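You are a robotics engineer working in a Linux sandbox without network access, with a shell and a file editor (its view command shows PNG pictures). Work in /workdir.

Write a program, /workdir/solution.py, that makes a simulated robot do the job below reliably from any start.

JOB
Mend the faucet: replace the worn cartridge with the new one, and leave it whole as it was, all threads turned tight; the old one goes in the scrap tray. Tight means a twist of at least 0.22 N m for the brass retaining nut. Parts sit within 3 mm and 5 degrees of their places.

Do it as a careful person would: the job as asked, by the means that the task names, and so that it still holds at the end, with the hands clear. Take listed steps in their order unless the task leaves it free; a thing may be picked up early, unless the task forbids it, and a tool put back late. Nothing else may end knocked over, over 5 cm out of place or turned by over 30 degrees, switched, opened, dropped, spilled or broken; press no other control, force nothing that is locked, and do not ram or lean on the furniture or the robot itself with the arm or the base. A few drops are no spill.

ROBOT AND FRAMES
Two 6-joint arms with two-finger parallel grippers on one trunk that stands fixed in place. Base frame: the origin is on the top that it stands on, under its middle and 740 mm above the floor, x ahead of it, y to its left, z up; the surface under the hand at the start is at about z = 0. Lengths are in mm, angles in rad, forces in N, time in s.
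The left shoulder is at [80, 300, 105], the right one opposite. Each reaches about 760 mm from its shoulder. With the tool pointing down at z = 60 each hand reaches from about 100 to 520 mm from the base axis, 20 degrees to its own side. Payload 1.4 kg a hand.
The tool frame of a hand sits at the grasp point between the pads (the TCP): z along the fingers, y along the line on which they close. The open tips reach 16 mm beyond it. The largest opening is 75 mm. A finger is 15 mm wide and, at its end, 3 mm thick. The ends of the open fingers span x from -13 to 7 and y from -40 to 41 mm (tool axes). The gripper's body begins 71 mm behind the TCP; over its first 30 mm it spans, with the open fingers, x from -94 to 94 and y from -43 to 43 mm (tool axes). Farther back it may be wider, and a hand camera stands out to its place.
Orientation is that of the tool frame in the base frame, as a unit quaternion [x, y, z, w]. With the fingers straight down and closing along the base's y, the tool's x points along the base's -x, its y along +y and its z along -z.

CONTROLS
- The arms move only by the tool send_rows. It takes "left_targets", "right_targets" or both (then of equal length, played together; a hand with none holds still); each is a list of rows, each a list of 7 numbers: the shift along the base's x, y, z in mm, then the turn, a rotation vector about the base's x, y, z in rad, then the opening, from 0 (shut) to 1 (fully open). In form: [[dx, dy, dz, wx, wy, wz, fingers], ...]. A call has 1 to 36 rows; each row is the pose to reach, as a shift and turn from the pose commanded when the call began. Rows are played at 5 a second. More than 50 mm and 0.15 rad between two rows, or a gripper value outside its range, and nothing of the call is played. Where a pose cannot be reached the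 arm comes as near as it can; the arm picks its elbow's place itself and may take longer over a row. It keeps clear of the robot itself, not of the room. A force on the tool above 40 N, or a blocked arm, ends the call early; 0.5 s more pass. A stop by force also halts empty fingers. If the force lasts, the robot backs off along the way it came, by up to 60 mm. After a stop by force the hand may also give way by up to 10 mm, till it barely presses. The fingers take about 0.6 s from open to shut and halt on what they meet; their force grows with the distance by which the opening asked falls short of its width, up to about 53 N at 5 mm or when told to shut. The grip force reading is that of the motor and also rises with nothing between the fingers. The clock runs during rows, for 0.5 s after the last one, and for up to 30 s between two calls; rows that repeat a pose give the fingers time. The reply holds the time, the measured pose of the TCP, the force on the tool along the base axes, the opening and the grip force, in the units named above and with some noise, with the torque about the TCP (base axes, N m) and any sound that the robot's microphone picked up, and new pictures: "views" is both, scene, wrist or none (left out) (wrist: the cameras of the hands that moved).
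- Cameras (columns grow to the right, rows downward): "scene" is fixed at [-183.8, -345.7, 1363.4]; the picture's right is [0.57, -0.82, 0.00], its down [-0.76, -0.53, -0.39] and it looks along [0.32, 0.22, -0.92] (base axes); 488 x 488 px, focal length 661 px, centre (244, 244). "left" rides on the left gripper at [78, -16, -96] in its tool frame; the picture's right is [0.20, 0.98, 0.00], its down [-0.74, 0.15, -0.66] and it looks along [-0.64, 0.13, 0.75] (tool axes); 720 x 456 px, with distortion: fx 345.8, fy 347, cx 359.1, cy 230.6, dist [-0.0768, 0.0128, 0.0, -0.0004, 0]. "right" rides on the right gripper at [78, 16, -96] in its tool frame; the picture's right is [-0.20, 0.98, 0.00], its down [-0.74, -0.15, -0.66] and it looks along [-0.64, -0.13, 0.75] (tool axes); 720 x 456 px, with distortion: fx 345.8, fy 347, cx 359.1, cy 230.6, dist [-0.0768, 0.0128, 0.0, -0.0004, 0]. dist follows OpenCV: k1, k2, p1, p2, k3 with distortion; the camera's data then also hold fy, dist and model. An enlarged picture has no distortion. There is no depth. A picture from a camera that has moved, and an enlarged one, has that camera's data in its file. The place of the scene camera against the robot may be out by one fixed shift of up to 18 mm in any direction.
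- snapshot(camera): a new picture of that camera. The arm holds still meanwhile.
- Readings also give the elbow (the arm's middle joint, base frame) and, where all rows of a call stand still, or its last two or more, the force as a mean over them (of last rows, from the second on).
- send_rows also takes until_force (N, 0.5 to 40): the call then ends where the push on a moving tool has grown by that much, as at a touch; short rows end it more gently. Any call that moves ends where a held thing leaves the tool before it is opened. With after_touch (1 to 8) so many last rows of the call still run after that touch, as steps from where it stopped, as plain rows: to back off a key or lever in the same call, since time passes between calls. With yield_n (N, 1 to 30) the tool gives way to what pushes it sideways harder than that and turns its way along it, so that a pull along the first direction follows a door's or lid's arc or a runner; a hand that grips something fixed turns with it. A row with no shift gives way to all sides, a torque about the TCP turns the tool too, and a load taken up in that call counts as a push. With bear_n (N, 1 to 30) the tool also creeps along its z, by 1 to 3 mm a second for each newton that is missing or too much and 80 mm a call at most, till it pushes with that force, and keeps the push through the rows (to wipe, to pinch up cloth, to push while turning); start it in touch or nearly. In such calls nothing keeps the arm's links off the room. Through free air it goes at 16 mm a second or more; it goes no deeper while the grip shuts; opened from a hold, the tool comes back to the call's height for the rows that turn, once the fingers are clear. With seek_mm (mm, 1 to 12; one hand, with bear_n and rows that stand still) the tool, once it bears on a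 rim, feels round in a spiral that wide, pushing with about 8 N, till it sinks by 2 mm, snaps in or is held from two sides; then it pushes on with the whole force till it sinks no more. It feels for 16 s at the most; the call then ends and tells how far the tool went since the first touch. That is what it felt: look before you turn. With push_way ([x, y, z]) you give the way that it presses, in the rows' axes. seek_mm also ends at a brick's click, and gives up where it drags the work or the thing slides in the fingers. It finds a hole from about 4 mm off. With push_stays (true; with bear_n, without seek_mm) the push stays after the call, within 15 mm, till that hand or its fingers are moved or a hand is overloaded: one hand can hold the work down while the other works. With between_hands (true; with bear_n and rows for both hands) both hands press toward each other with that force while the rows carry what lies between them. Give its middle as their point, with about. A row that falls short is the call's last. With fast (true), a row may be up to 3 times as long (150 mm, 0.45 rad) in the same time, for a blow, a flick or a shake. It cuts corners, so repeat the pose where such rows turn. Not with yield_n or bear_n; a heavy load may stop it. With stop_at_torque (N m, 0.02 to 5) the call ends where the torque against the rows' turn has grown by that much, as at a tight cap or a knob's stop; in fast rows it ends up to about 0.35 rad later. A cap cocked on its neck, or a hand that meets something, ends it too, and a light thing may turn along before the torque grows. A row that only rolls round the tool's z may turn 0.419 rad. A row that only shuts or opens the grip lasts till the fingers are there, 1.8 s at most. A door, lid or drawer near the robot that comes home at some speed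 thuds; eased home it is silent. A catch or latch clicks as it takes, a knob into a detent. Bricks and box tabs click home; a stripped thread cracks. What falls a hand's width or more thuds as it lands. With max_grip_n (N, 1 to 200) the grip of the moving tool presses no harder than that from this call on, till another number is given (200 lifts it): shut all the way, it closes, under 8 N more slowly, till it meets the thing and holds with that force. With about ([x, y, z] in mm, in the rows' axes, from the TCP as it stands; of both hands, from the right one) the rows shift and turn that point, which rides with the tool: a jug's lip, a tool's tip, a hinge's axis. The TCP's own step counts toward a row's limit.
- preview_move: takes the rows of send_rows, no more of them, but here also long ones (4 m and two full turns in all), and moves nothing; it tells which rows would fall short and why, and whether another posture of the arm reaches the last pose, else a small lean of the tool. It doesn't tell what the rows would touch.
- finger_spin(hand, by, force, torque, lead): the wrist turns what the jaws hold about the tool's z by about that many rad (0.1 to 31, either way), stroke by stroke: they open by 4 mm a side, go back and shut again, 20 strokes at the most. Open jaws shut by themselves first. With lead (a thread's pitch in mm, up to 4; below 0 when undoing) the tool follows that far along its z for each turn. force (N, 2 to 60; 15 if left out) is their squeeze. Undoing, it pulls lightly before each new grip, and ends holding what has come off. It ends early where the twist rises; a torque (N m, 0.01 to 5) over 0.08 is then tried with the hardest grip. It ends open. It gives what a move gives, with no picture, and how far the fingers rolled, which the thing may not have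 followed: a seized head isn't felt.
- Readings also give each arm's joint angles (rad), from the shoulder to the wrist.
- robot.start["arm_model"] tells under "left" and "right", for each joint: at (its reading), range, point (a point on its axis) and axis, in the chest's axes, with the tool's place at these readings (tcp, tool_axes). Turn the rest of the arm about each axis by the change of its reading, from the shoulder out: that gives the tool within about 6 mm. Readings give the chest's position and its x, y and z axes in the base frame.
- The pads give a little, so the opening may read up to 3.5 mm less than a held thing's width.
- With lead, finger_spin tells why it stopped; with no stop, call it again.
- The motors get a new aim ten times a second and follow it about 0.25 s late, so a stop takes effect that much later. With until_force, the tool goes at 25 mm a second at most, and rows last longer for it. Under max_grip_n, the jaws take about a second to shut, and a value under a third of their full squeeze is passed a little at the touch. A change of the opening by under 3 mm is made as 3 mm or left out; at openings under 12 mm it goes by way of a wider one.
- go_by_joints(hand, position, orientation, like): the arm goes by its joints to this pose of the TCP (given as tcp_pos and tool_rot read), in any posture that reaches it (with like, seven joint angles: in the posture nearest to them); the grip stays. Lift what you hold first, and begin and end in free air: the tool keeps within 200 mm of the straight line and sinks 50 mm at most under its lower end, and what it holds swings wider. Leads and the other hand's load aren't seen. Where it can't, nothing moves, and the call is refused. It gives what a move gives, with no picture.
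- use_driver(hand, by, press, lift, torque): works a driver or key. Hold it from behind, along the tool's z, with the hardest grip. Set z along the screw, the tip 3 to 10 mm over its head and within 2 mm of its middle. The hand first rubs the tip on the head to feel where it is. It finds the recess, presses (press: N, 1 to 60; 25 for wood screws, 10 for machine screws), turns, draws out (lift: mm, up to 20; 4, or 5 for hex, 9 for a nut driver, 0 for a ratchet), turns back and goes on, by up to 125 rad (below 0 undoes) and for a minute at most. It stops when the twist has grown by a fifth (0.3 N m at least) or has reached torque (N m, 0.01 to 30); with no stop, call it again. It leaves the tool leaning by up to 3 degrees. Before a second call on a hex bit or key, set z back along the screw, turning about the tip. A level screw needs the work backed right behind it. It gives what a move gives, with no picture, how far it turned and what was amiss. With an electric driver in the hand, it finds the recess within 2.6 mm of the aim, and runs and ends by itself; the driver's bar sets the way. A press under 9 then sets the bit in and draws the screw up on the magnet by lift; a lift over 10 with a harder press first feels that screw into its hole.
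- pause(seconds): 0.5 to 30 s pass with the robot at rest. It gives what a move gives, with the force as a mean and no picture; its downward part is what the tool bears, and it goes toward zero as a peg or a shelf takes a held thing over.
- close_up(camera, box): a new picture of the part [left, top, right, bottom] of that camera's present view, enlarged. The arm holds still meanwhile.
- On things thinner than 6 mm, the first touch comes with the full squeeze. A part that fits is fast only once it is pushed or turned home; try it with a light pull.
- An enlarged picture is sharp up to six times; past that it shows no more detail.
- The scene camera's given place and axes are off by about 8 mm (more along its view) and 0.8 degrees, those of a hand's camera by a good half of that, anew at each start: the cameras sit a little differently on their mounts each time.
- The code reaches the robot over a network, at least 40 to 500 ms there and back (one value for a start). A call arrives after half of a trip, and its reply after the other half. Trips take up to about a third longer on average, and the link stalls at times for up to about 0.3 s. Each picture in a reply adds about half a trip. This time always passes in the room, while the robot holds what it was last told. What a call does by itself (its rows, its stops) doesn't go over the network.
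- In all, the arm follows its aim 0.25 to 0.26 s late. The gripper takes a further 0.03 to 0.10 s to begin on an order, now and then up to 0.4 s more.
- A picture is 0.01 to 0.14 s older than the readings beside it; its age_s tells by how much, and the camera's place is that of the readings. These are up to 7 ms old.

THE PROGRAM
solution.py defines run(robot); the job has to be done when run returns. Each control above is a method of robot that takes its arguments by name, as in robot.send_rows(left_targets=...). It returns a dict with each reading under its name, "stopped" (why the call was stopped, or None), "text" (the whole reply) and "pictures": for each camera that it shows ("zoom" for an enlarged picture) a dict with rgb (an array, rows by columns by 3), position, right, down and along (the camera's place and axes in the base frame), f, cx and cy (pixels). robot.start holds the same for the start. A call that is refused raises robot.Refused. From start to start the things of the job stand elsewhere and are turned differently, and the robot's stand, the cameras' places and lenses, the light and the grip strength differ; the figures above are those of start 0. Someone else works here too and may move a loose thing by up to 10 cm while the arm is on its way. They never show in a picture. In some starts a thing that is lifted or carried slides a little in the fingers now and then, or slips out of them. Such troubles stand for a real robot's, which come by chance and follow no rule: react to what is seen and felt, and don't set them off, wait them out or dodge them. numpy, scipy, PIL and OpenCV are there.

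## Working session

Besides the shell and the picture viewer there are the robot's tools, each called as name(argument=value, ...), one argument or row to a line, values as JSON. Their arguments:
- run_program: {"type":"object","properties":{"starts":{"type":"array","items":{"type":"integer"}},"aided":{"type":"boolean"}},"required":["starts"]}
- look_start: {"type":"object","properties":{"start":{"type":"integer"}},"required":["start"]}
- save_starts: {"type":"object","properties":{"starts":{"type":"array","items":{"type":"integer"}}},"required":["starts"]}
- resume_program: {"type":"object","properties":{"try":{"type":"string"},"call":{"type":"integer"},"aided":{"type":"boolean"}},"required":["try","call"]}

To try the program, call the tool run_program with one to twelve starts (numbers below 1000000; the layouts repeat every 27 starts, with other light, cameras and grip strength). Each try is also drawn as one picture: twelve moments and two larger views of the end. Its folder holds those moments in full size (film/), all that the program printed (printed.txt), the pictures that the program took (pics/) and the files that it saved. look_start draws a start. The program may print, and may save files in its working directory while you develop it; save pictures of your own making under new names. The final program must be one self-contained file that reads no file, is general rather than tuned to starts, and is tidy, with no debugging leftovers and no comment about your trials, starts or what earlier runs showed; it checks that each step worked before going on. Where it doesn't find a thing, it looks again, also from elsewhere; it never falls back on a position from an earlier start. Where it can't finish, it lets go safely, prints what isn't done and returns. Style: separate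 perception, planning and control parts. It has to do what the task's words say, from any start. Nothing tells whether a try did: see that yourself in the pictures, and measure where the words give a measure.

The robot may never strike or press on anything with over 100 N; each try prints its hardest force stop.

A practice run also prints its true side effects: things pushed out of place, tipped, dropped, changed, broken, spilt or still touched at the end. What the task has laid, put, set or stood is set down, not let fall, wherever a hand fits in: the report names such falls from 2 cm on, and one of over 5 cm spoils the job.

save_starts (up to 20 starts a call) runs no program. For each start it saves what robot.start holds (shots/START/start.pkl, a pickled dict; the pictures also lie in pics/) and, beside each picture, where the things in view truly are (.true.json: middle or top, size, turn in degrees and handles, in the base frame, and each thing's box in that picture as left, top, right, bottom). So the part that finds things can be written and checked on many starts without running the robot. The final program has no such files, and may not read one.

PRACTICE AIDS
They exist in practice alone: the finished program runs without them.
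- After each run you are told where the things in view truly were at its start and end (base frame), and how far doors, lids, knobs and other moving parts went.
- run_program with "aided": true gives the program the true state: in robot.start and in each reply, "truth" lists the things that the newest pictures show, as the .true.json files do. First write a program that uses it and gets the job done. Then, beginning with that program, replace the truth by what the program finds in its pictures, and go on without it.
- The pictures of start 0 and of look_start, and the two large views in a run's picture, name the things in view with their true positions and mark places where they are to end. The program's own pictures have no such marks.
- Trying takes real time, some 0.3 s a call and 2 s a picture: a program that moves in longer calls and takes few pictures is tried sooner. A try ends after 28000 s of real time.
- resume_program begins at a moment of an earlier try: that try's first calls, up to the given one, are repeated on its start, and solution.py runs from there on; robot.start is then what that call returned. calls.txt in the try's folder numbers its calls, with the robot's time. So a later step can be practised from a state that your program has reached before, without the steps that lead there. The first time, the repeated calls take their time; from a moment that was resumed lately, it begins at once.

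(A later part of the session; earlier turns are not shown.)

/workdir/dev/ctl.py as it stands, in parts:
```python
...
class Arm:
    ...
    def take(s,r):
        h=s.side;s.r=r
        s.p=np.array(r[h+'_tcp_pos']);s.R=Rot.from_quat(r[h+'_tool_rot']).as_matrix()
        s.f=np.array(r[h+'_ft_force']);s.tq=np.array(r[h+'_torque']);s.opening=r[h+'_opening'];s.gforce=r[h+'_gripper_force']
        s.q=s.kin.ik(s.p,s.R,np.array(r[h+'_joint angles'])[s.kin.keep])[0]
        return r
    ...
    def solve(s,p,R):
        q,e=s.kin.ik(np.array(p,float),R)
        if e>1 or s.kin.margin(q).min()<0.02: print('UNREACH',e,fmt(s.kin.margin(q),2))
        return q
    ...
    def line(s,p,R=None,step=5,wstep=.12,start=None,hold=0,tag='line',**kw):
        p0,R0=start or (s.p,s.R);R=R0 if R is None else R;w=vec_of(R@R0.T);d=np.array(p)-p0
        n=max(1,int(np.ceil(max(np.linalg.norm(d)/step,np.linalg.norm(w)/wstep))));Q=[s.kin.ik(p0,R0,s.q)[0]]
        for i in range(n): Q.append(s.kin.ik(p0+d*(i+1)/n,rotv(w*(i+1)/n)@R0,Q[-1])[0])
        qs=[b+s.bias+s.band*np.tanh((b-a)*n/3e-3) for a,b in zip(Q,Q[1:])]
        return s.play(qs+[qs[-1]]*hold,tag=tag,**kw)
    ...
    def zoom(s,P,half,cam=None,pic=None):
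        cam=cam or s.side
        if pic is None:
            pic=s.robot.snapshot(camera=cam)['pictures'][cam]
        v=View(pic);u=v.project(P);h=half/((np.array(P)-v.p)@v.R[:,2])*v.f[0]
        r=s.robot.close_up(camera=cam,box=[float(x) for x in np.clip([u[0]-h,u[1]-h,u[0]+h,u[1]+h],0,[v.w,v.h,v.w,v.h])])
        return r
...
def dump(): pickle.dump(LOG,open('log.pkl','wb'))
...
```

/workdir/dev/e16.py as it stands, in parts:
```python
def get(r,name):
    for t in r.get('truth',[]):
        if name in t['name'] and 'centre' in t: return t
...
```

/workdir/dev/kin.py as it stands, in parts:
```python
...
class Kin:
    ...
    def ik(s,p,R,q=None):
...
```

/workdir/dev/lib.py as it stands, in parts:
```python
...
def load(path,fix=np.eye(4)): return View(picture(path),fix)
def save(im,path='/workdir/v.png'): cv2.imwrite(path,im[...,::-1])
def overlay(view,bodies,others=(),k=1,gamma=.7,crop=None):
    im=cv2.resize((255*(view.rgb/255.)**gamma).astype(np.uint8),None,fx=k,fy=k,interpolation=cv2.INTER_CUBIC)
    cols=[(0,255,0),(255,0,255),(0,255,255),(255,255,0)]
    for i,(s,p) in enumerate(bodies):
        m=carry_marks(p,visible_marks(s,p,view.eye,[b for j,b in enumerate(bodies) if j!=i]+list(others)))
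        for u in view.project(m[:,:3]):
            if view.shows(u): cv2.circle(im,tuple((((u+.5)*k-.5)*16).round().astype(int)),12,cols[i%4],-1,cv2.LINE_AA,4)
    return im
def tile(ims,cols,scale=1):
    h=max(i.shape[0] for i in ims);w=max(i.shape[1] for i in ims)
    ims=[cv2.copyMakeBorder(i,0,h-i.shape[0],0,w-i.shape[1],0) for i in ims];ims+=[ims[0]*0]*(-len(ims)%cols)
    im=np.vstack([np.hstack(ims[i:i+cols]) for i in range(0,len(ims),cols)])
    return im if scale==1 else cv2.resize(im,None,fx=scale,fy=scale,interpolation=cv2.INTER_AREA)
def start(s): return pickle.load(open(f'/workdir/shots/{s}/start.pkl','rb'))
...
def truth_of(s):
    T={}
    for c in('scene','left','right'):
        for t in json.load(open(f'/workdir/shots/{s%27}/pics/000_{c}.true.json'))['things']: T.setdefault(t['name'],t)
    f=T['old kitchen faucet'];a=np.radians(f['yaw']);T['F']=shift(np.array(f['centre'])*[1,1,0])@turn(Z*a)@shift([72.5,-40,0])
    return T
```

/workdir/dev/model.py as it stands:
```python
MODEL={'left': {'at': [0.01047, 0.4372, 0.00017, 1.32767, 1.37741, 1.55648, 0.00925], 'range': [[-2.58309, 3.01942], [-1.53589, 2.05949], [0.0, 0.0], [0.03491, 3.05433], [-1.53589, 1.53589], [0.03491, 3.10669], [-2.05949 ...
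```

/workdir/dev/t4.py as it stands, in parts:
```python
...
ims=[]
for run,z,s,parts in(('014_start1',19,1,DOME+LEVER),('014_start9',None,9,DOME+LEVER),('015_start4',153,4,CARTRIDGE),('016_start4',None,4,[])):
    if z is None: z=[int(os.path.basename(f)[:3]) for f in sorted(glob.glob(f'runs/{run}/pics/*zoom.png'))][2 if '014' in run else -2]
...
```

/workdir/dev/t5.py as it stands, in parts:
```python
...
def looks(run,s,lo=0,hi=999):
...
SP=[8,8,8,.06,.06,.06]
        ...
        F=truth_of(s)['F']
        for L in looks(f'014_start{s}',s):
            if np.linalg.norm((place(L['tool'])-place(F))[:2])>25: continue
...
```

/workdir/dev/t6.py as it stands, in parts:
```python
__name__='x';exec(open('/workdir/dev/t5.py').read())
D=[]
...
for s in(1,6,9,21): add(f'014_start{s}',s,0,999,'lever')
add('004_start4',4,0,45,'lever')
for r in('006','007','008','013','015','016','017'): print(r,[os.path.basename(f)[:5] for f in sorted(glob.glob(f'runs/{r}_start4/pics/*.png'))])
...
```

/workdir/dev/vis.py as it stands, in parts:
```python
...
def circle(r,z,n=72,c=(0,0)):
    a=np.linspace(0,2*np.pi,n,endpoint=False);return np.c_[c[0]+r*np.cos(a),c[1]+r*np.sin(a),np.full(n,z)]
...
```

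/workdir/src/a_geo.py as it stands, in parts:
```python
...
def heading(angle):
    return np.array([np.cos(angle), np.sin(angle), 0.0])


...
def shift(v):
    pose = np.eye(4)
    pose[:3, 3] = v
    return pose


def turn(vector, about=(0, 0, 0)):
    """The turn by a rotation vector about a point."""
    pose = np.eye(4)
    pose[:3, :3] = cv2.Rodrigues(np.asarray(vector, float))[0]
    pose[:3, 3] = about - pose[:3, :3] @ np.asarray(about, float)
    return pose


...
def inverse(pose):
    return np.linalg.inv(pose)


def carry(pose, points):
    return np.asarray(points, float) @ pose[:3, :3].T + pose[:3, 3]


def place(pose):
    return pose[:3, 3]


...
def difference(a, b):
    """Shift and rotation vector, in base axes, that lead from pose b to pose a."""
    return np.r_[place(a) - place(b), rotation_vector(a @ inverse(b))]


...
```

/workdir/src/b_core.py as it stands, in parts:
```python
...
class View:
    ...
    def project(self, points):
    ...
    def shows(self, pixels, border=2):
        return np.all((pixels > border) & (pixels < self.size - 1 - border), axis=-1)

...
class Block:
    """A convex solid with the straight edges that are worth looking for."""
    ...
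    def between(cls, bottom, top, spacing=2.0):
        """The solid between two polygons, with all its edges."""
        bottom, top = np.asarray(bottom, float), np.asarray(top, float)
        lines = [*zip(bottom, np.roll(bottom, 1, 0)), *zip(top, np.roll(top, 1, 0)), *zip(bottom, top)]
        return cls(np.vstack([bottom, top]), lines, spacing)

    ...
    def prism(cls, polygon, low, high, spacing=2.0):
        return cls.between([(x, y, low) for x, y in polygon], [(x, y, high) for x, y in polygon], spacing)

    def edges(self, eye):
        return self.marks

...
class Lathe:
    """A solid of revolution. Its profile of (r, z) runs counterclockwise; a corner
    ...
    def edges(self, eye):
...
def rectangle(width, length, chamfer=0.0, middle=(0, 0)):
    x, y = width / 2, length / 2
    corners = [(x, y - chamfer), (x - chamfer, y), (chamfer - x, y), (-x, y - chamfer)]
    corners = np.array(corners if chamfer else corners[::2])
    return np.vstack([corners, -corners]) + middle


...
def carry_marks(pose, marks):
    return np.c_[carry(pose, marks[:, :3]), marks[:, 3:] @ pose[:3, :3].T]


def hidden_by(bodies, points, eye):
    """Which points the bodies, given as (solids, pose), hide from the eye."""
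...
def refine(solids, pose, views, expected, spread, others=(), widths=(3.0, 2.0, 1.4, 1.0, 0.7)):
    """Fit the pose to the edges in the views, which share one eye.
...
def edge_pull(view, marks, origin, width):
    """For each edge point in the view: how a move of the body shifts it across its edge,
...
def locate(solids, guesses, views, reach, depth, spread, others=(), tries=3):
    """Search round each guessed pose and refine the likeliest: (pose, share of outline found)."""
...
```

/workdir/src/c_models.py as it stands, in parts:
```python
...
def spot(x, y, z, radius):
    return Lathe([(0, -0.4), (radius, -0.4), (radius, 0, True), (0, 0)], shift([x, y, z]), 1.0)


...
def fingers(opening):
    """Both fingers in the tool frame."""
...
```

```bash
cd /workdir; cat > dev/t7.py <<'EOF'
__name__='x';exec(open('/workdir/dev/t5.py').read())
p=dict(sx=240,sy=180,sz=24.5,sb=.1,fr=31,fz=25.5,fr2=25,fz2=30,br=25,bz=113,cr=21.5,cz=115,cr1=21.5,cz1=121,cr2=19.5,cz2=122,
 s0=52,s1=108,sr=10,ex=-178,ez=114,tx=-184,tz=90,
 hz0=144,hz1=163,hr=15,dx=4.5,dr=2.6,aw=7,a0=152,a1=162,a2=158,a3=166,aw2=7,
 dc=13,dz=131,dh=10,dtop=143,nz0=112,nz1=121,nh=18.3,nb=12.5,ntop=133,
 kz0=82,kz=111,kn=12,kz1=133,kn2=11,kz2=134,stx=9,sty=11,ktop=156)
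FIXED={'sx':.3,'sy':.3,'ktop':.3,'ntop':.3,'dtop':.3}
def models(p):
    g=type('P',(),p);M={}
    M['faucet']=[Block.prism(rectangle(g.sx,g.sy,middle=(-70,40)),g.sb,g.sz,4.),
      Lathe([(0,25),(g.fr,g.fz,1),(g.fr2,g.fz2,1),(g.br,g.bz,1),(g.cr,g.cz,1),(g.cr1,g.cz1,1),(g.cr2,g.cz2,1),(19.5,111),(17.5,110),(17.5,81),(0,81)]),
      rod((-22,0,g.s0),(-160,0,g.s1),g.sr)]
    M['stem']=[Block.prism(rectangle(g.stx,g.sty),g.kz2,g.ktop,1.5)]
    M['cart']=[Lathe([(0,81),(16,81),(17,g.kz0,1),(17,g.kz,1),(g.kn,g.kz,1),(g.kn,g.kz1,1),(g.kn2,g.kz2,1),(0,g.kz2)],spacing=1.5)]+M['stem']
    H=[g.nh*heading(a)[:2] for a in np.arange(30,360,60)*DEG]
    M['nut']=[Lathe([(12.5,111),(18.2,111),(19,g.nz0,1),(19,g.nz1,1),(12.5,g.nz1)],spacing=1.5),Block.prism(H,g.nz1,g.ntop,1.5),spot(0,0,g.ntop+.1,g.nb)]
    M['dome']=[Lathe([(22,115),(25,115,1),*arc((g.dc,g.dz),(25-g.dc,g.dtop-g.dz),0,90),(g.dh,g.dtop,1),(10,140),(22,131)],spacing=1.5)]
    M['lever']=[Lathe([(0,144),(18,g.hz0,1),(18,g.hz1,1),(g.hr,167,1),(0,167)],spacing=1.5),
       Block.between([(-g.aw,-14,g.a0),(g.aw,-14,g.a0),(g.aw,-14,g.a1),(-g.aw,-14,g.a1)],[(-g.aw2,-85,g.a2),(g.aw2,-85,g.a2),(g.aw2,-85,g.a3),(-g.aw2,-85,g.a3)],3.),
       spot(-g.dx,0,167,g.dr),spot(g.dx,0,167,g.dr)]
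    return M
if os.path.exists('dev/dims.json'): p.update(json.load(open('dev/dims.json')))
M=models(p);D=[]
sol=lambda M,names:sum((M[n] for n in names),[])
def add(run,s,lo,hi,names,o=75,G=None,reach=(24,12),near=45):
    F=truth_of(s)['F']
    for L in looks(run,s,lo,hi):
        if G is None and np.linalg.norm((place(L['tool'])-place(F))[:2])>near: continue
        L['o']=[(fingers(o),L['tool'])];L['n']=names
        L['A'],L['q']=locate(sol(M,names),G(L) if G else [turn(Z*a,place(F))@F for a in(-.05,0,.05)],L['V'][:1],*reach,SP,L['o'],tries=5)
        L['A0']=L['A'];D.append(L)
for s in(1,6,9,21): add(f'014_start{s}',s,0,999,['faucet','dome','lever'])
add('004_start4',4,0,45,['faucet','dome','lever']);add('006_start4',4,41,47,['faucet','dome','stem'])
add('008_start4',4,69,74,['faucet','nut','stem']);add('013_start4',4,151,152,['faucet','cart']);add('013_start4',4,168,176,['faucet','cart'],near=90)
add('016_start4',4,171,172,['faucet'],23);add('016_start4',4,179,180,['faucet'],23);add('015_start4',4,161,162,['faucet'],23)
n0=len(D)
at=lambda x,y,z,yaws,zc:lambda L:[shift([x,y,z])@turn(Z*a*DEG)@shift([0,0,-zc]) for a in yaws]
add('013_start4',4,145,146,['nut'],60,at(268,-523,11,[-135],122));add('017_start4',4,215,216,['nut'],31,at(268,-524,65,[-134],122),(8,8))
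add('017_start4',4,223,224,['nut'],31,at(202,-111,173,[-36],122),(8,8));add('017_start4',4,227,228,['nut'],31,at(203,-111,142,[-36],122),(8,8))
add('015_start4',4,161,162,['cart'],23,at(202,-112,172,[-70],117),(8,8));add('016_start4',4,179,180,['cart'],23,at(202,-111,165,[-35],117),(8,8))
z=[int(os.path.basename(f)[:3]) for f in sorted(glob.glob('runs/019_start4/pics/*zoom.png'))][-3:]
add('019_start4',4,z[0]-1,z[0],['dome'],48,at(202,-111,174,[0],129),(8,8))
add('019_start4',4,z[1]-1,z[1],['lever'],75,lambda L:[shift([291,-414,0])@turn(Z*-115*DEG)@turn(X*.17)@shift([0,0,-141])],(12,8))
add('019_start4',4,z[2]-1,z[2],['lever'],35,at(201,-108,182,[-75],155),(8,8))
keys=list(p);p0=dict(p)
for it,width in enumerate([2.5,2,2,1.5,1.5,1.2,1,1,.8,.8]):
    M=models(p);Ms=[models({**p,k:p[k]+1e-3}) for k in keys];K=len(keys);H=np.zeros((K,K));g=np.zeros(K)
    for L in D:
        S=sol(M,L['n']);L['A'],L['q']=refine(S,L['A'],L['V'],L['A0'],SP,L['o'],widths=[width]);A=L['A'];eye=L['V'][0].eye;e=carry(inverse(A),eye)
        m=np.vstack([s.edges(e) for s in S]);vis=~hidden_by([(S,A)]+L['o'],carry(A,m[:,:3]),eye);dP=np.zeros((len(m),3,K))
        for j,Mj in enumerate(Ms):
            mj=np.vstack([s.edges(e) for s in sol(Mj,L['n'])])
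            if len(mj)==len(m): dP[:,:,j]=((mj-m)[:,:3]@A[:3,:3].T)/1e-3
        m=carry_marks(A,m[vis]);dP=dP[vis].clip(-3,3);Hl=np.zeros((K+6,K+6));gl=np.zeros(K+6)
        for v in L['V']:
            keep=v.shows(v.project(m[:,:3]),4);J,off,w,bl=edge_pull(v,m,place(A),width)
            J=np.c_[np.einsum('ni,nik->nk',J[:,:3],dP[keep]),J];Hl+=(J.T*w)@J/(3*bl)**2;gl+=(J.T*w)@off/(3*bl)**2
        Hl[K:,K:]+=np.diag(1/np.square(SP));X_=np.linalg.solve(Hl[K:,K:],Hl[K:,:K])
        H+=Hl[:K,:K]-Hl[:K,K:]@X_;g+=gl[:K]-X_.T@gl[K:]
    w=np.array([1/FIXED.get(k,3)**2 for k in keys]);x=np.linalg.solve(H+np.diag(w),g+w*[p0[k]-p[k] for k in keys])
    for k,d in zip(keys,x): p[k]=float(p[k]+1.3*d)
print({k:round(v,2) for k,v in p.items()});print(np.array([L['q'] for L in D]))
json.dump(p,open('dev/dims.json','w'));M=models(p)
Z_=[L for L in D if len(L['V'])>1];print([L['name'] for L in Z_])
pickle.dump([overlay(L['V'][-1],[(sol(M,L['n']),L['A'])],L['o']) for L in Z_],open('/tmp/ov.pkl','wb'))
pickle.dump([(L['name'],L['s'],L['tool'],L['A'],L['q']) for L in D[:n0]],open('/tmp/poses.pkl','wb'))
EOF
time python3 dev/t7.py; python3 dev/t7.py; python3 - <<'EOF'
exec(open('/workdir/dev/lib.py').read())
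o=pickle.load(open('/tmp/ov.pkl','rb'));print(len(o));save(tile([i[:,130:590] for i in (o[:1]+o[-15:-14]+o[-14:-12]+o[-11:-10]+o[-9:-7]+o[-5:])],4,.9))
EOF
```

```text
{'sx': 240.3, 'sy': 179.97, 'sz': 29.74, 'sb': 29.09, 'fr': 31.16, 'fz': 34.95, 'fr2': 24.41, 'fz2': 39.99, 'br': 24.45, 'bz': 115.17, 'cr': 21.45, 'cz': 114.71, 'cr1': 21.35, 'cz1': 121.11, 'cr2': 19.35, 'cz2': 121.33, 's0': 53.74, 's1': 114.73, 'sr': 10.61, 'ex': -178.0, 'ez': 114.0, 'tx': -184.0, 'tz': 90.0, 'hz0': 145.84, 'hz1': 162.72, 'hr': 14.92, 'dx': 5.02, 'dr': 2.91, 'aw': 8.04, 'a0': 158.77, 'a1': 162.77, 'a2': 159.26, 'a3': 162.52, 'aw2': 8.03, 'dc': 12.53, 'dz': 130.24, 'dh': 8.61, 'dtop': 142.86, 'nz0': 111.92, 'nz1': 121.01, 'nh': 18.42, 'nb': 12.36, 'ntop': 133.05, 'kz0': 85.59, 'kz': 112.45, 'kn': 11.96, 'kz1': 132.64, 'kn2': 11.02, 'kz2': 134.03, 'stx': 9.17, 'sty': 10.24, 'ktop': 155.47}
[0.47 0.8  0.87 0.8  0.8  0.84 0.86 0.79 0.83 0.84 0.82 0.86 0.83 0.84 0.86 0.84 0.81 0.79 0.82 0.79 0.81 0.78 0.8  0.79 0.67 0.68 0.74 0.8  0.82 0.85 0.89 0.89 0.85 0.8  0.84 0.85 0.84 0.85 0.85
 0.84 0.81 0.76 0.85 0.82 0.83 0.73 0.84 0.82 0.75 0.81 0.9  0.88 0.86 0.89 0.74 0.76 0.84 0.71 0.7 ]
['014_start1/018r', '014_start1/048l', '014_start6/016r', '014_start6/046l', '014_start9/013r', '014_start9/041l', '014_start21/018r', '014_start21/050l', '004_start4/044r', '008_start4/069r', '008_start4/073r', '013_start4/151r', '013_start4/172r', '013_start4/175r', '016_start4/171r', '016_start4/179r', '015_start4/161r', '013_start4/145r', '017_start4/215r', '017_start4/223r', '017_start4/227r', '015_start4/161r', '016_start4/179r', '019_start4/319r', '019_start4/335r', '019_start4/343r']
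{'sx': 240.19, 'sy': 179.95, 'sz': 30.01, 'sb': 30.01, 'fr': 31.13, 'fz': 35.29, 'fr2': 24.4, 'fz2': 40.4, 'br': 24.42, 'bz': 115.46, 'cr': 21.42, 'cz': 114.88, 'cr1': 21.35, 'cz1': 120.97, 'cr2': 19.32, 'cz2': 121.49, 's0': 54.01, 's1': 115.4, 'sr': 10.61, 'ex': -178.0, 'ez': 114.0, 'tx': -184.0, 'tz': 90.0, 'hz0': 145.85, 'hz1': 162.73, 'hr': 14.92, 'dx': 5.02, 'dr': 2.92, 'aw': 8.05, 'a0': 159.0, 'a1': 162.71, 'a2': 158.73, 'a3': 162.75, 'aw2': 8.02, 'dc': 12.52, 'dz': 130.22, 'dh': 8.57, 'dtop': 142.77, 'nz0': 112.07, 'nz1': 121.15, 'nh': 18.41, 'nb': 12.36, 'ntop': 133.2, 'kz0': 85.8, 'kz': 112.64, 'kn': 11.97, 'kz1': 132.77, 'kn2': 10.95, 'kz2': 134.06, 'stx': 9.41, 'sty': 9.9, 'ktop': 155.34}
[0.47 0.82 0.89 0.81 0.82 0.85 0.88 0.81 0.84 0.85 0.84 0.87 0.85 0.86 0.87 0.85 0.83 0.8  0.82 0.81 0.83 0.8  0.81 0.8  0.76 0.78 0.75 0.81 0.83 0.86 0.89 0.89 0.85 0.81 0.84 0.86 0.85 0.86 0.87
 0.86 0.81 0.76 0.87 0.84 0.84 0.79 0.85 0.82 0.79 0.81 0.9  0.88 0.86 0.89 0.74 0.75 0.84 0.81 0.7 ]
['014_start1/018r', '014_start1/048l', '014_start6/016r', '014_start6/046l', '014_start9/013r', '014_start9/041l', '014_start21/018r', '014_start21/050l', '004_start4/044r', '008_start4/069r', '008_start4/073r', '013_start4/151r', '013_start4/172r', '013_start4/175r', '016_start4/171r', '016_start4/179r', '015_start4/161r', '013_start4/145r', '017_start4/215r', '017_start4/223r', '017_start4/227r', '015_start4/161r', '016_start4/179r', '019_start4/319r', '019_start4/335r', '019_start4/343r']
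26
real	1m3.121s
user	1m42.678s
sys	0m0.922s
```

View /workdir/v.png

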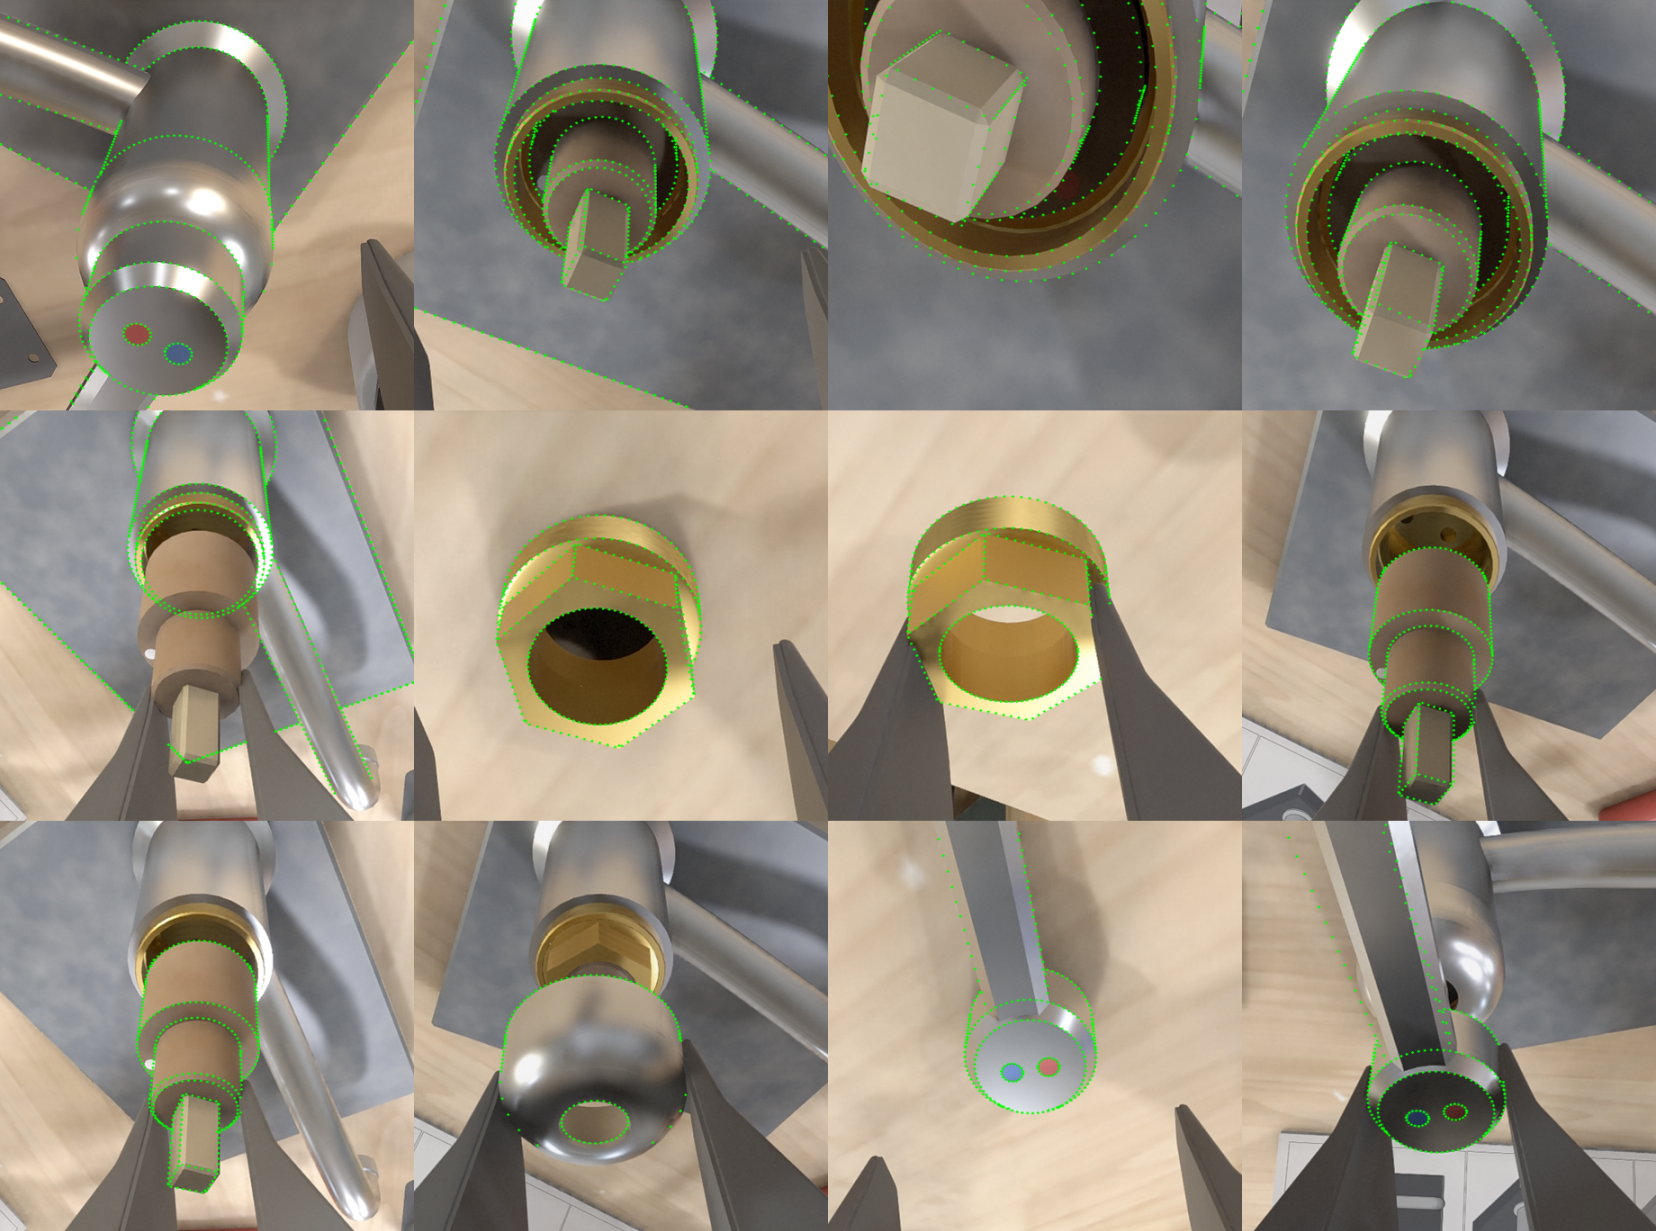

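```bash
cd /workdir; python3 - <<'EOF'
import json
s=open('dev/t7.py').read()
a=s.index("       Block.between([(-g.aw");b=s.index("       spot(-g.dx")
s=s[:a]+"       Block.between(*[[(x*sg,y,z+dz) for x,z,sg in((g.aw,g.a0,1),(g.aw2,g.a1,1),(g.aw2,g.a1,-1),(g.aw,g.a0,-1),(g.aw2,g.a2,-1),(g.aw2,g.a2,1))] for y,dz in((-14,0),(-85,g.a3))],3.),\n"+s[b:]
s=s.replace("0,90),(g.dh","0,90,30),(g.dh").replace("g.sb,g.sz,4.","0.5,g.sz,4.").replace("Lathe([(0,25),(g.fr,g.fz,1)","Lathe([(0,30),(g.fr,30),(g.fr,g.fz,1)")
open('dev/t7.py','w').write(s)
p=json.load(open('dev/dims.json'));p.update(aw=8,aw2=4.6,a0=161,a1=165.5,a2=156,a3=0,sb=0,ktop=155.5);json.dump(p,open('dev/dims.json','w'))
EOF
python3 dev/t7.py | head -3 | cut -c1-900; cat > dev/t8.py <<'EOF'
exec(open('/workdir/dev/lib.py').read());exec(open('/workdir/dev/kin.py').read())
from scipy.optimize import least_squares
D=pickle.load(open('/tmp/poses.pkl','rb'))
for s,h in[(s,h) for s in(1,6,9,21) for h in('right','left')]+[(4,'right')]:
    K=Kin(start(s)['arm_model'][h],np.array([0,0,105.]));F=truth_of(s)['F'];C=shift([0,0,140]);obs=[]
    for name,s_,tool,A,q in D:
        if s_==s and name[-1]==h[0] and q>.6 and not(name[:3] in('013','015','016') and 0):
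            obs.append((K.ik(place(tool),tool[:3,:3])[0],inverse(tool)@A@C))
    def fk(q):
        p,R=K.fk(q);T=shift(p);T[:3,:3]=R;return T
    def f(x,mode):
        Fx=shift([x[6],x[7],0])@F@turn(Z*x[8])@C;r=[]
        for q,B in obs: r+=list(difference(fk(q+x[:6])@B,Fx)/[1,1,1,.008,.008,.008])
        return np.r_[r,x[:6]/.035,x[6:8]/(1 if mode else 100),x[8]/(.01 if mode else 1)]
    for mode in(1,0):
        r=least_squares(f,np.zeros(9),args=(mode,));e=r.fun[:6*len(obs)].reshape(-1,6)*[1,1,1,.46,.46,.46]
        print(s,h[0],len(obs),'dq deg',r.x[:6]*57,'F',r.x[6:]*[1,1,57],'rms',np.sqrt((e**2).mean(0)))
EOF
python3 dev/t8.py
```

```text
{'sx': 240.17, 'sy': 179.95, 'sz': 29.85, 'sb': 0.0, 'fr': 31.17, 'fz': 35.01, 'fr2': 24.43, 'fz2': 40.11, 'br': 24.42, 'bz': 115.52, 'cr': 21.43, 'cz': 115.0, 'cr1': 21.36, 'cz1': 120.92, 'cr2': 19.31, 'cz2': 121.56, 's0': 53.77, 's1': 115.12, 'sr': 10.63, 'ex': -178.0, 'ez': 114.0, 'tx': -184.0, 'tz': 90.0, 'hz0': 145.83, 'hz1': 162.75, 'hr': 14.92, 'dx': 5.01, 'dr': 2.91, 'aw': 8.07, 'a0': 162.67, 'a1': 165.95, 'a2': 157.46, 'a3': 0.05, 'aw2': 5.04, 'dc': 13.82, 'dz': 129.53, 'dh': 8.43, 'dtop': 142.66, 'nz0': 112.16, 'nz1': 121.23, 'nh': 18.4, 'nb': 12.35, 'ntop': 133.28, 'kz0': 85.81, 'kz': 112.71, 'kn': 11.96, 'kz1': 132.84, 'kn2': 10.93, 'kz2': 134.1, 'stx': 9.39, 'sty': 9.9, 'ktop': 155.41}
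[0.79 0.81 0.89 0.47 0.8  0.84 0.83 0.8  0.83 0.85 0.83 0.87 0.81 0.85 0.86 0.82 0.81 0.82 0.84 0.8  0.79 0.78 0.8  0.79 0.77 0.8  0.74 0.81 0.85 0.82 0.87 0.87 0.85 0.8  0.85 0.86 0.86 0.84 0.86
 0.79 0.77 0.74 0.85 0.82 0.82 0.78 0.84 0.81 0.78 0.79 0.9  0.88 0.86 0.89 0.74 0.75 0.85 0.84 0.86]
1 r 5 dq deg [-1.06  0.94  0.31  2.56  1.69 -2.83] F [-0.66  0.03 -1.35] rms [1.32 0.96 1.4  0.21 0.3  0.25]
1 r 5 dq deg [-0.02  0.97  0.25  2.72  1.63 -2.32] F [-7.88  1.13 -0.92] rms [1.25 0.79 1.35 0.15 0.4  0.22]
1 l 4 dq deg [ 0.77  0.5   0.23 -0.48 -0.24  0.46] F [ 0.72 -0.56 -0.58] rms [1.2  0.84 1.   0.16 0.21 0.12]
1 l 4 dq deg [ 0.    1.5  -0.59 -0.69 -0.33 -0.34] F [ 5.42 -4.32 -0.72] rms [0.51 0.39 1.13 0.16 0.18 0.07]
6 r 5 dq deg [ 1.38  0.45  0.94 -1.14  1.3  -2.2 ] F [0.89 0.37 0.89] rms [0.94 0.86 1.43 0.23 0.42 0.29]
6 r 5 dq deg [ 0.01  0.73  0.71 -1.3   1.27 -3.  ] F [ 7.39 -0.05  0.41] rms [0.79 0.66 1.46 0.19 0.34 0.24]
6 l 4 dq deg [ 2.42  0.43 -0.28 -2.54  0.88 -0.79] F [ 0.65 -0.58 -0.83] rms [1.74 1.4  0.36 0.03 0.19 0.15]
6 l 4 dq deg [ 0.04  1.96 -2.32 -2.18  0.62 -2.02] F [17.3  -3.44  0.16] rms [1.12 0.9  0.55 0.13 0.15 0.07]
9 r 4 dq deg [ 1.47 -0.99  0.56 -1.36  0.67  3.31] F [3.13 1.36 0.51] rms [1.94 2.21 0.65 0.24 0.24 0.22]
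9 r 4 dq deg [ 0.    0.72 -0.19 -2.38  0.43  2.32] F [12.93  3.77  0.13] rms [0.56 0.2  0.93 0.22 0.17 0.21]
9 l 3 dq deg [0.2  0.3  1.2  0.25 0.61 2.24] F [ 0.16 -0.44 -0.09] rms [0.76 0.21 0.15 0.26 0.15 0.03]
9 l 3 dq deg [0.   0.82 0.35 0.39 0.29 1.72] F [ 1.89 -2.08 -0.52] rms [0.76 0.16 0.12 0.23 0.14 0.03]
21 r 6 dq deg [-1.81  0.38  0.82  2.14 -1.05 -0.06] F [-0.74 -0.75 -0.36] rms [2.04 1.1  1.16 0.17 0.42 0.15]
21 r 6 dq deg [-0.03 -0.45  1.94  1.91 -1.03  0.04] F [-12.25   1.8    1.29] rms [1.77 1.2  1.2  0.14 0.42 0.16]
21 l 4 dq deg [ 1.54 -0.1   0.09 -1.06  1.13 -1.2 ] F [ 0.4  -0.46 -0.  ] rms [1.08 0.95 0.49 0.15 0.11 0.05]
21 l 4 dq deg [ 0.02  1.22 -1.51 -0.85  1.14 -1.28] F [11.26 -0.19  1.44] rms [0.56 0.62 0.66 0.18 0.07 0.05]
4 r 14 dq deg [ 1.59  0.47 -0.27 -0.52  1.95 -0.05] F [0.33 0.05 0.18] rms [0.51 0.41 0.35 0.16 0.16 0.19]
4 r 14 dq deg [ 0.01  0.72 -0.52 -0.52  1.94 -0.3 ] F [ 6.4  -3.14 -1.14] rms [0.54 0.39 0.32 0.16 0.14 0.2 ]
```

```bash
cd /workdir; cat > dev/t9.py <<'EOF'
exec(open('/workdir/dev/lib.py').read());exec(open('/workdir/dev/kin.py').read());exec(open('/workdir/dev/model.py').read())
import matplotlib;matplotlib.use('Agg');import matplotlib.pyplot as plt
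fig,ax=plt.subplots(2,6,figsize=(18,7));W=[];Lg=[]
for f,c in zip(['014_start1','014_start6','014_start9','014_start21','017_start4','019_start4','016_start4'],'rgbmkkk'):
    L=pickle.load(open(f'runs/{f}/log.pkl','rb'))
    for a,b in zip(L,L[1:]):
        if a[1]!=b[1] or a[5]['stopped'] or b[5]['stopped']: continue
        F=np.array(b[5][b[1]+'_ft_force'])
        if c=='k' and b[1]=='right':
            K=Kin(MODEL['right'],np.array([0,0,105.]));J=K.fk(b[3],True)[2];W.append(J.T@np.r_[F*1e-3,b[5]['right_torque']]);Lg.append(b[3]-b[4])
        if np.linalg.norm(F)>6.5 or b[0]=='grip' or (c=='k' and b[5]['right_gripper_force']>5 and b[5]['right_tcp_pos'][2]<170): continue
        push=(b[4]-a[3])*1e3;mv=(b[3]-a[3])*1e3
        for j in range(6):
            if abs(push[j])<40: ax[0,j].plot(push[j],mv[j],c+'.')
            ax[1,j].plot(np.sign(push[j])*np.log10(max(1,abs(push[j]))),push[j]-mv[j],c+'.')
for j in range(6): ax[0,j].grid();ax[1,j].grid();ax[0,j].plot([-40,40],[-40,40],'y');ax[1,j].set_ylim(-25,25)
plt.tight_layout();plt.savefig('v.png',dpi=85)
W=np.array(W);Lg=np.array(Lg)
for j in range(6): k=np.polyfit(Lg[:,j],W[:,j],1);print(j,k,np.std(W[:,j]/k[0]-Lg[:,j])*1e3)
EOF
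python3 dev/t9.py
```

```text
Traceback (most recent call last):
  File "/workdir/dev/t9.py", line 2, in <module>
    import matplotlib;matplotlib.use('Agg');import matplotlib.pyplot as plt
    ^^^^^^^^^^^^^^^^^
ModuleNotFoundError: No module named 'matplotlib'
```

View /workdir/v.png

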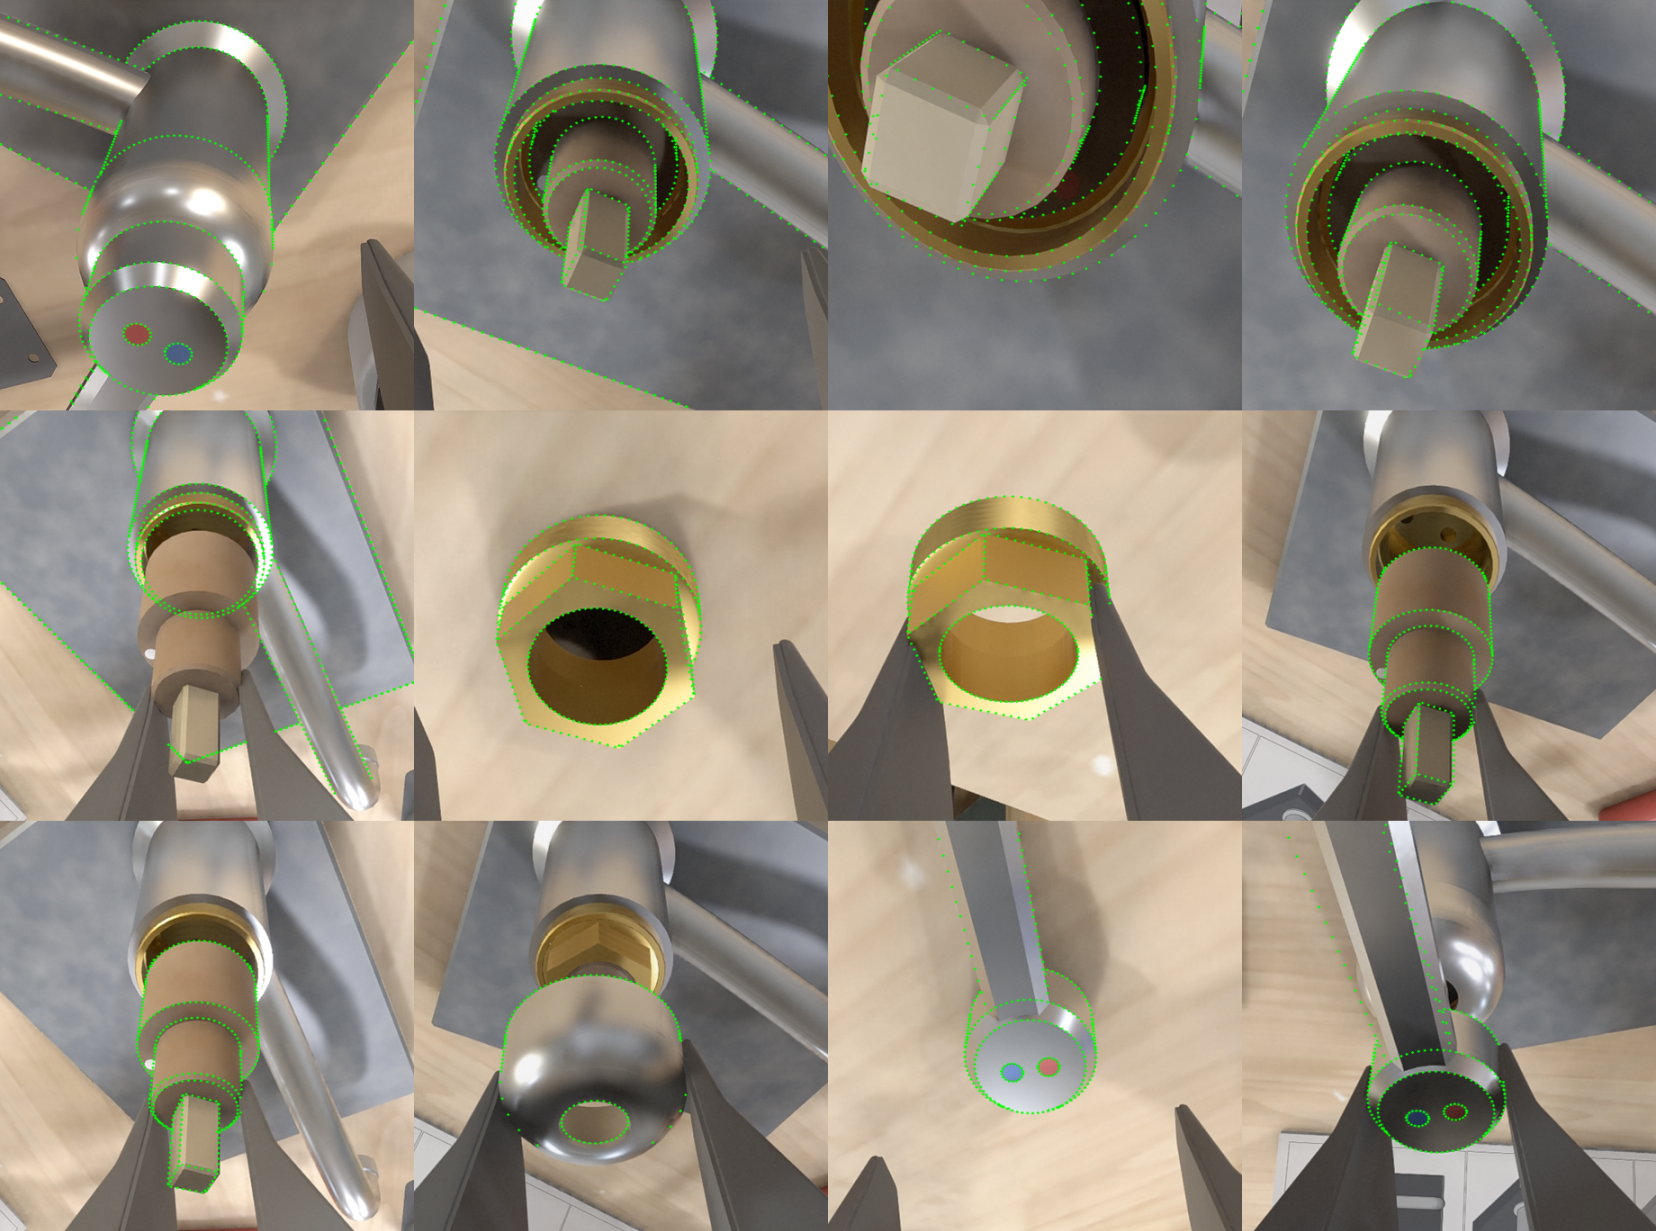

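```bash
cd /workdir; python3 - <<'EOF'
s=open('dev/t9.py').read()
s=s.replace("import matplotlib;matplotlib.use('Agg');import matplotlib.pyplot as plt\n","").replace("fig,ax=plt.subplots(2,6,figsize=(18,7));","im=np.full((500,1500,3),255,np.uint8);COL=dict(r=(255,0,0),g=(0,160,0),b=(0,0,255),m=(200,0,200),k=(0,0,0))\ndef pt(i,j,x,y,c): cv2.circle(im,(int(j*250+125+x*120),int(i*250+125-np.clip(y,-1,1)*120)),2,COL[c],-1)\n")
s=s.replace("ax[0,j].plot(push[j],mv[j],c+'.')","pt(0,j,push[j]/40,mv[j]/40,c)").replace("ax[1,j].plot(np.sign(push[j])*np.log10(max(1,abs(push[j]))),push[j]-mv[j],c+'.')","pt(1,j,np.sign(push[j])*np.log10(max(1,abs(push[j])))/3.5,(push[j]-mv[j])/25,c)")
a=s.index("for j in range(6): ax");b=s.index("W=np.array(W)")
s=s[:a]+"for j in range(6):\n    cv2.line(im,(j*250+5,245),(j*250+245,5),(200,200,0));cv2.line(im,(j*250+125,0),(j*250+125,500),(150,)*3)\nfor y in(125,375,327,423): cv2.line(im,(0,y),(1500,y),(150,)*3)\nsave(im)\n"+s[b:]
open('dev/t9.py','w').write(s)
EOF
rm v.png; python3 dev/t9.py
```

```text
0 [12.52  0.01] 13.368513727136374
1 [37.07 -0.04] 15.815151787915774
2 [58.9  -0.38] 9.326678204229344
3 [-3.97 -0.04] 87.7193427216762
4 [3.58 0.  ] 31.237950552855853
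5 [ 7.42 -0.02] 6.63284715974845
```

View /workdir/v.png

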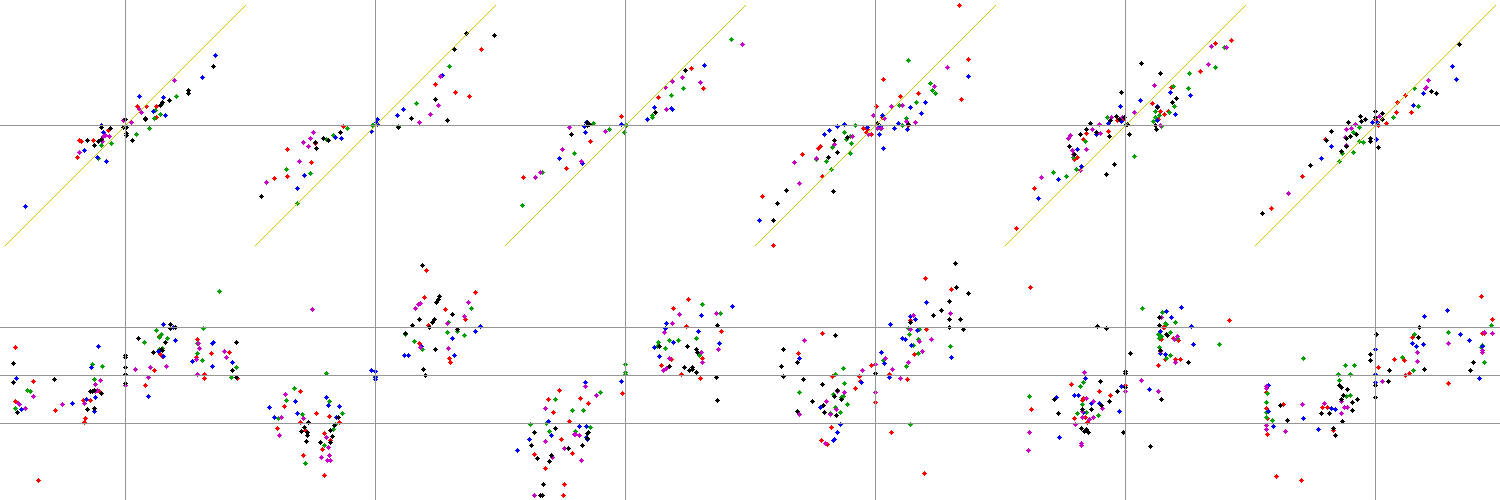

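```bash
cd /workdir; cat > dev/t10.py <<'EOF'
exec(open('/workdir/dev/lib.py').read());exec(open('/workdir/dev/kin.py').read());exec(open('/workdir/dev/model.py').read())
K=Kin(MODEL['right'],np.array([0,0,105.]))
for f in('019_start4','018_start4'):
  for b in pickle.load(open(f'runs/{f}/log.pkl','rb')):
    F=np.array(b[5]['right_ft_force'])
    if np.linalg.norm(F)>6.5 and not b[5]['stopped']:
        J=K.fk(b[3],True)[2];w=J.T@np.r_[F*1e-3,b[5]['right_torque']];print(F,w,(b[3]-b[4])*1e3,w/(b[3]-b[4]))
print(b[5]['text'])
EOF
python3 dev/t10.py
```

```text
[1.4 1.3 8.2] [-0.13 -1.57 -2.34 -0.31  0.03  0.04] [  0.09  -4.96 -23.1   24.41  -0.83   1.29] [-1357.2    315.95   101.29   -12.66   -37.64    32.19]
[-0.3  0.7 12.5] [ 0.14 -2.45 -3.09  0.05 -0.18  0.06] [ -2.49 -30.08 -32.42  32.72  -2.28   0.77] [-58.16  81.46  95.33   1.46  78.09  73.68]
[ 0.9 -2.  18.7] [-0.4  -3.85 -4.64  0.09 -0.18 -0.  ] [  0.19 -48.49 -46.52  46.63  -2.1    1.77] [-2078.03    79.42    99.67     1.85    83.62    -2.39]
[4.  2.5 7.1] [-0.31 -0.79 -2.22 -0.51 -0.2   0.1 ] [  8.57  11.49 -24.23  20.51   6.61  -1.1 ] [-36.11 -69.01  91.5  -24.9  -29.73 -87.88]
[0.2 3.9 5.9] [ 0.6  -0.73 -1.63 -0.18 -0.43  0.06] [  4.36  15.08 -24.93  19.53   3.18  -9.74] [ 137.07  -48.34   65.29   -9.09 -136.67   -6.43]
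t: 338.1
left_tcp_pos: [398.5, 294.2, 115.5]
left_tool_rot: [0.0, 1.0, -0.006, -0.003]
left_ft_force: [-0.1, -1.0, 0.7]
left_torque: [0.01, 0.0, -0.01]
left_opening: 75.0
left_gripper_force: 0.0
left_joint angles: [0.01, 0.436, 0.0, 1.33, 1.381, 1.559, 0.01]
left_elbow: [192.0, 299.0, 343.9]
right_tcp_pos: [201.6, -114.0, 138.7]
right_tool_rot: [0.79, -0.614, -0.005, 0.004]
right_ft_force: [-0.1, 2.0, 1.8]
right_torque: [0.18, -0.18, -0.35]
right_opening: 31.4
right_gripper_force: 59.5
right_joint angles: [1.045, -0.028, 0.0, 1.799, 1.377, 1.56, -0.775]
right_elbow: [66.0, -288.9, 368.9]
right joints allow a turn about the tool's z of: [3.142, -1.222]
chest position: [0.3, -0.1, 104.9]
chest axes: [[1.0, 0.0, 0.0], [0.0, 1.0, 0.0], [0.0, 0.0, 1.0]]
stopped in row 4 (right hand): the torque grew by the amount asked; the commanded pose is now the measured one
```

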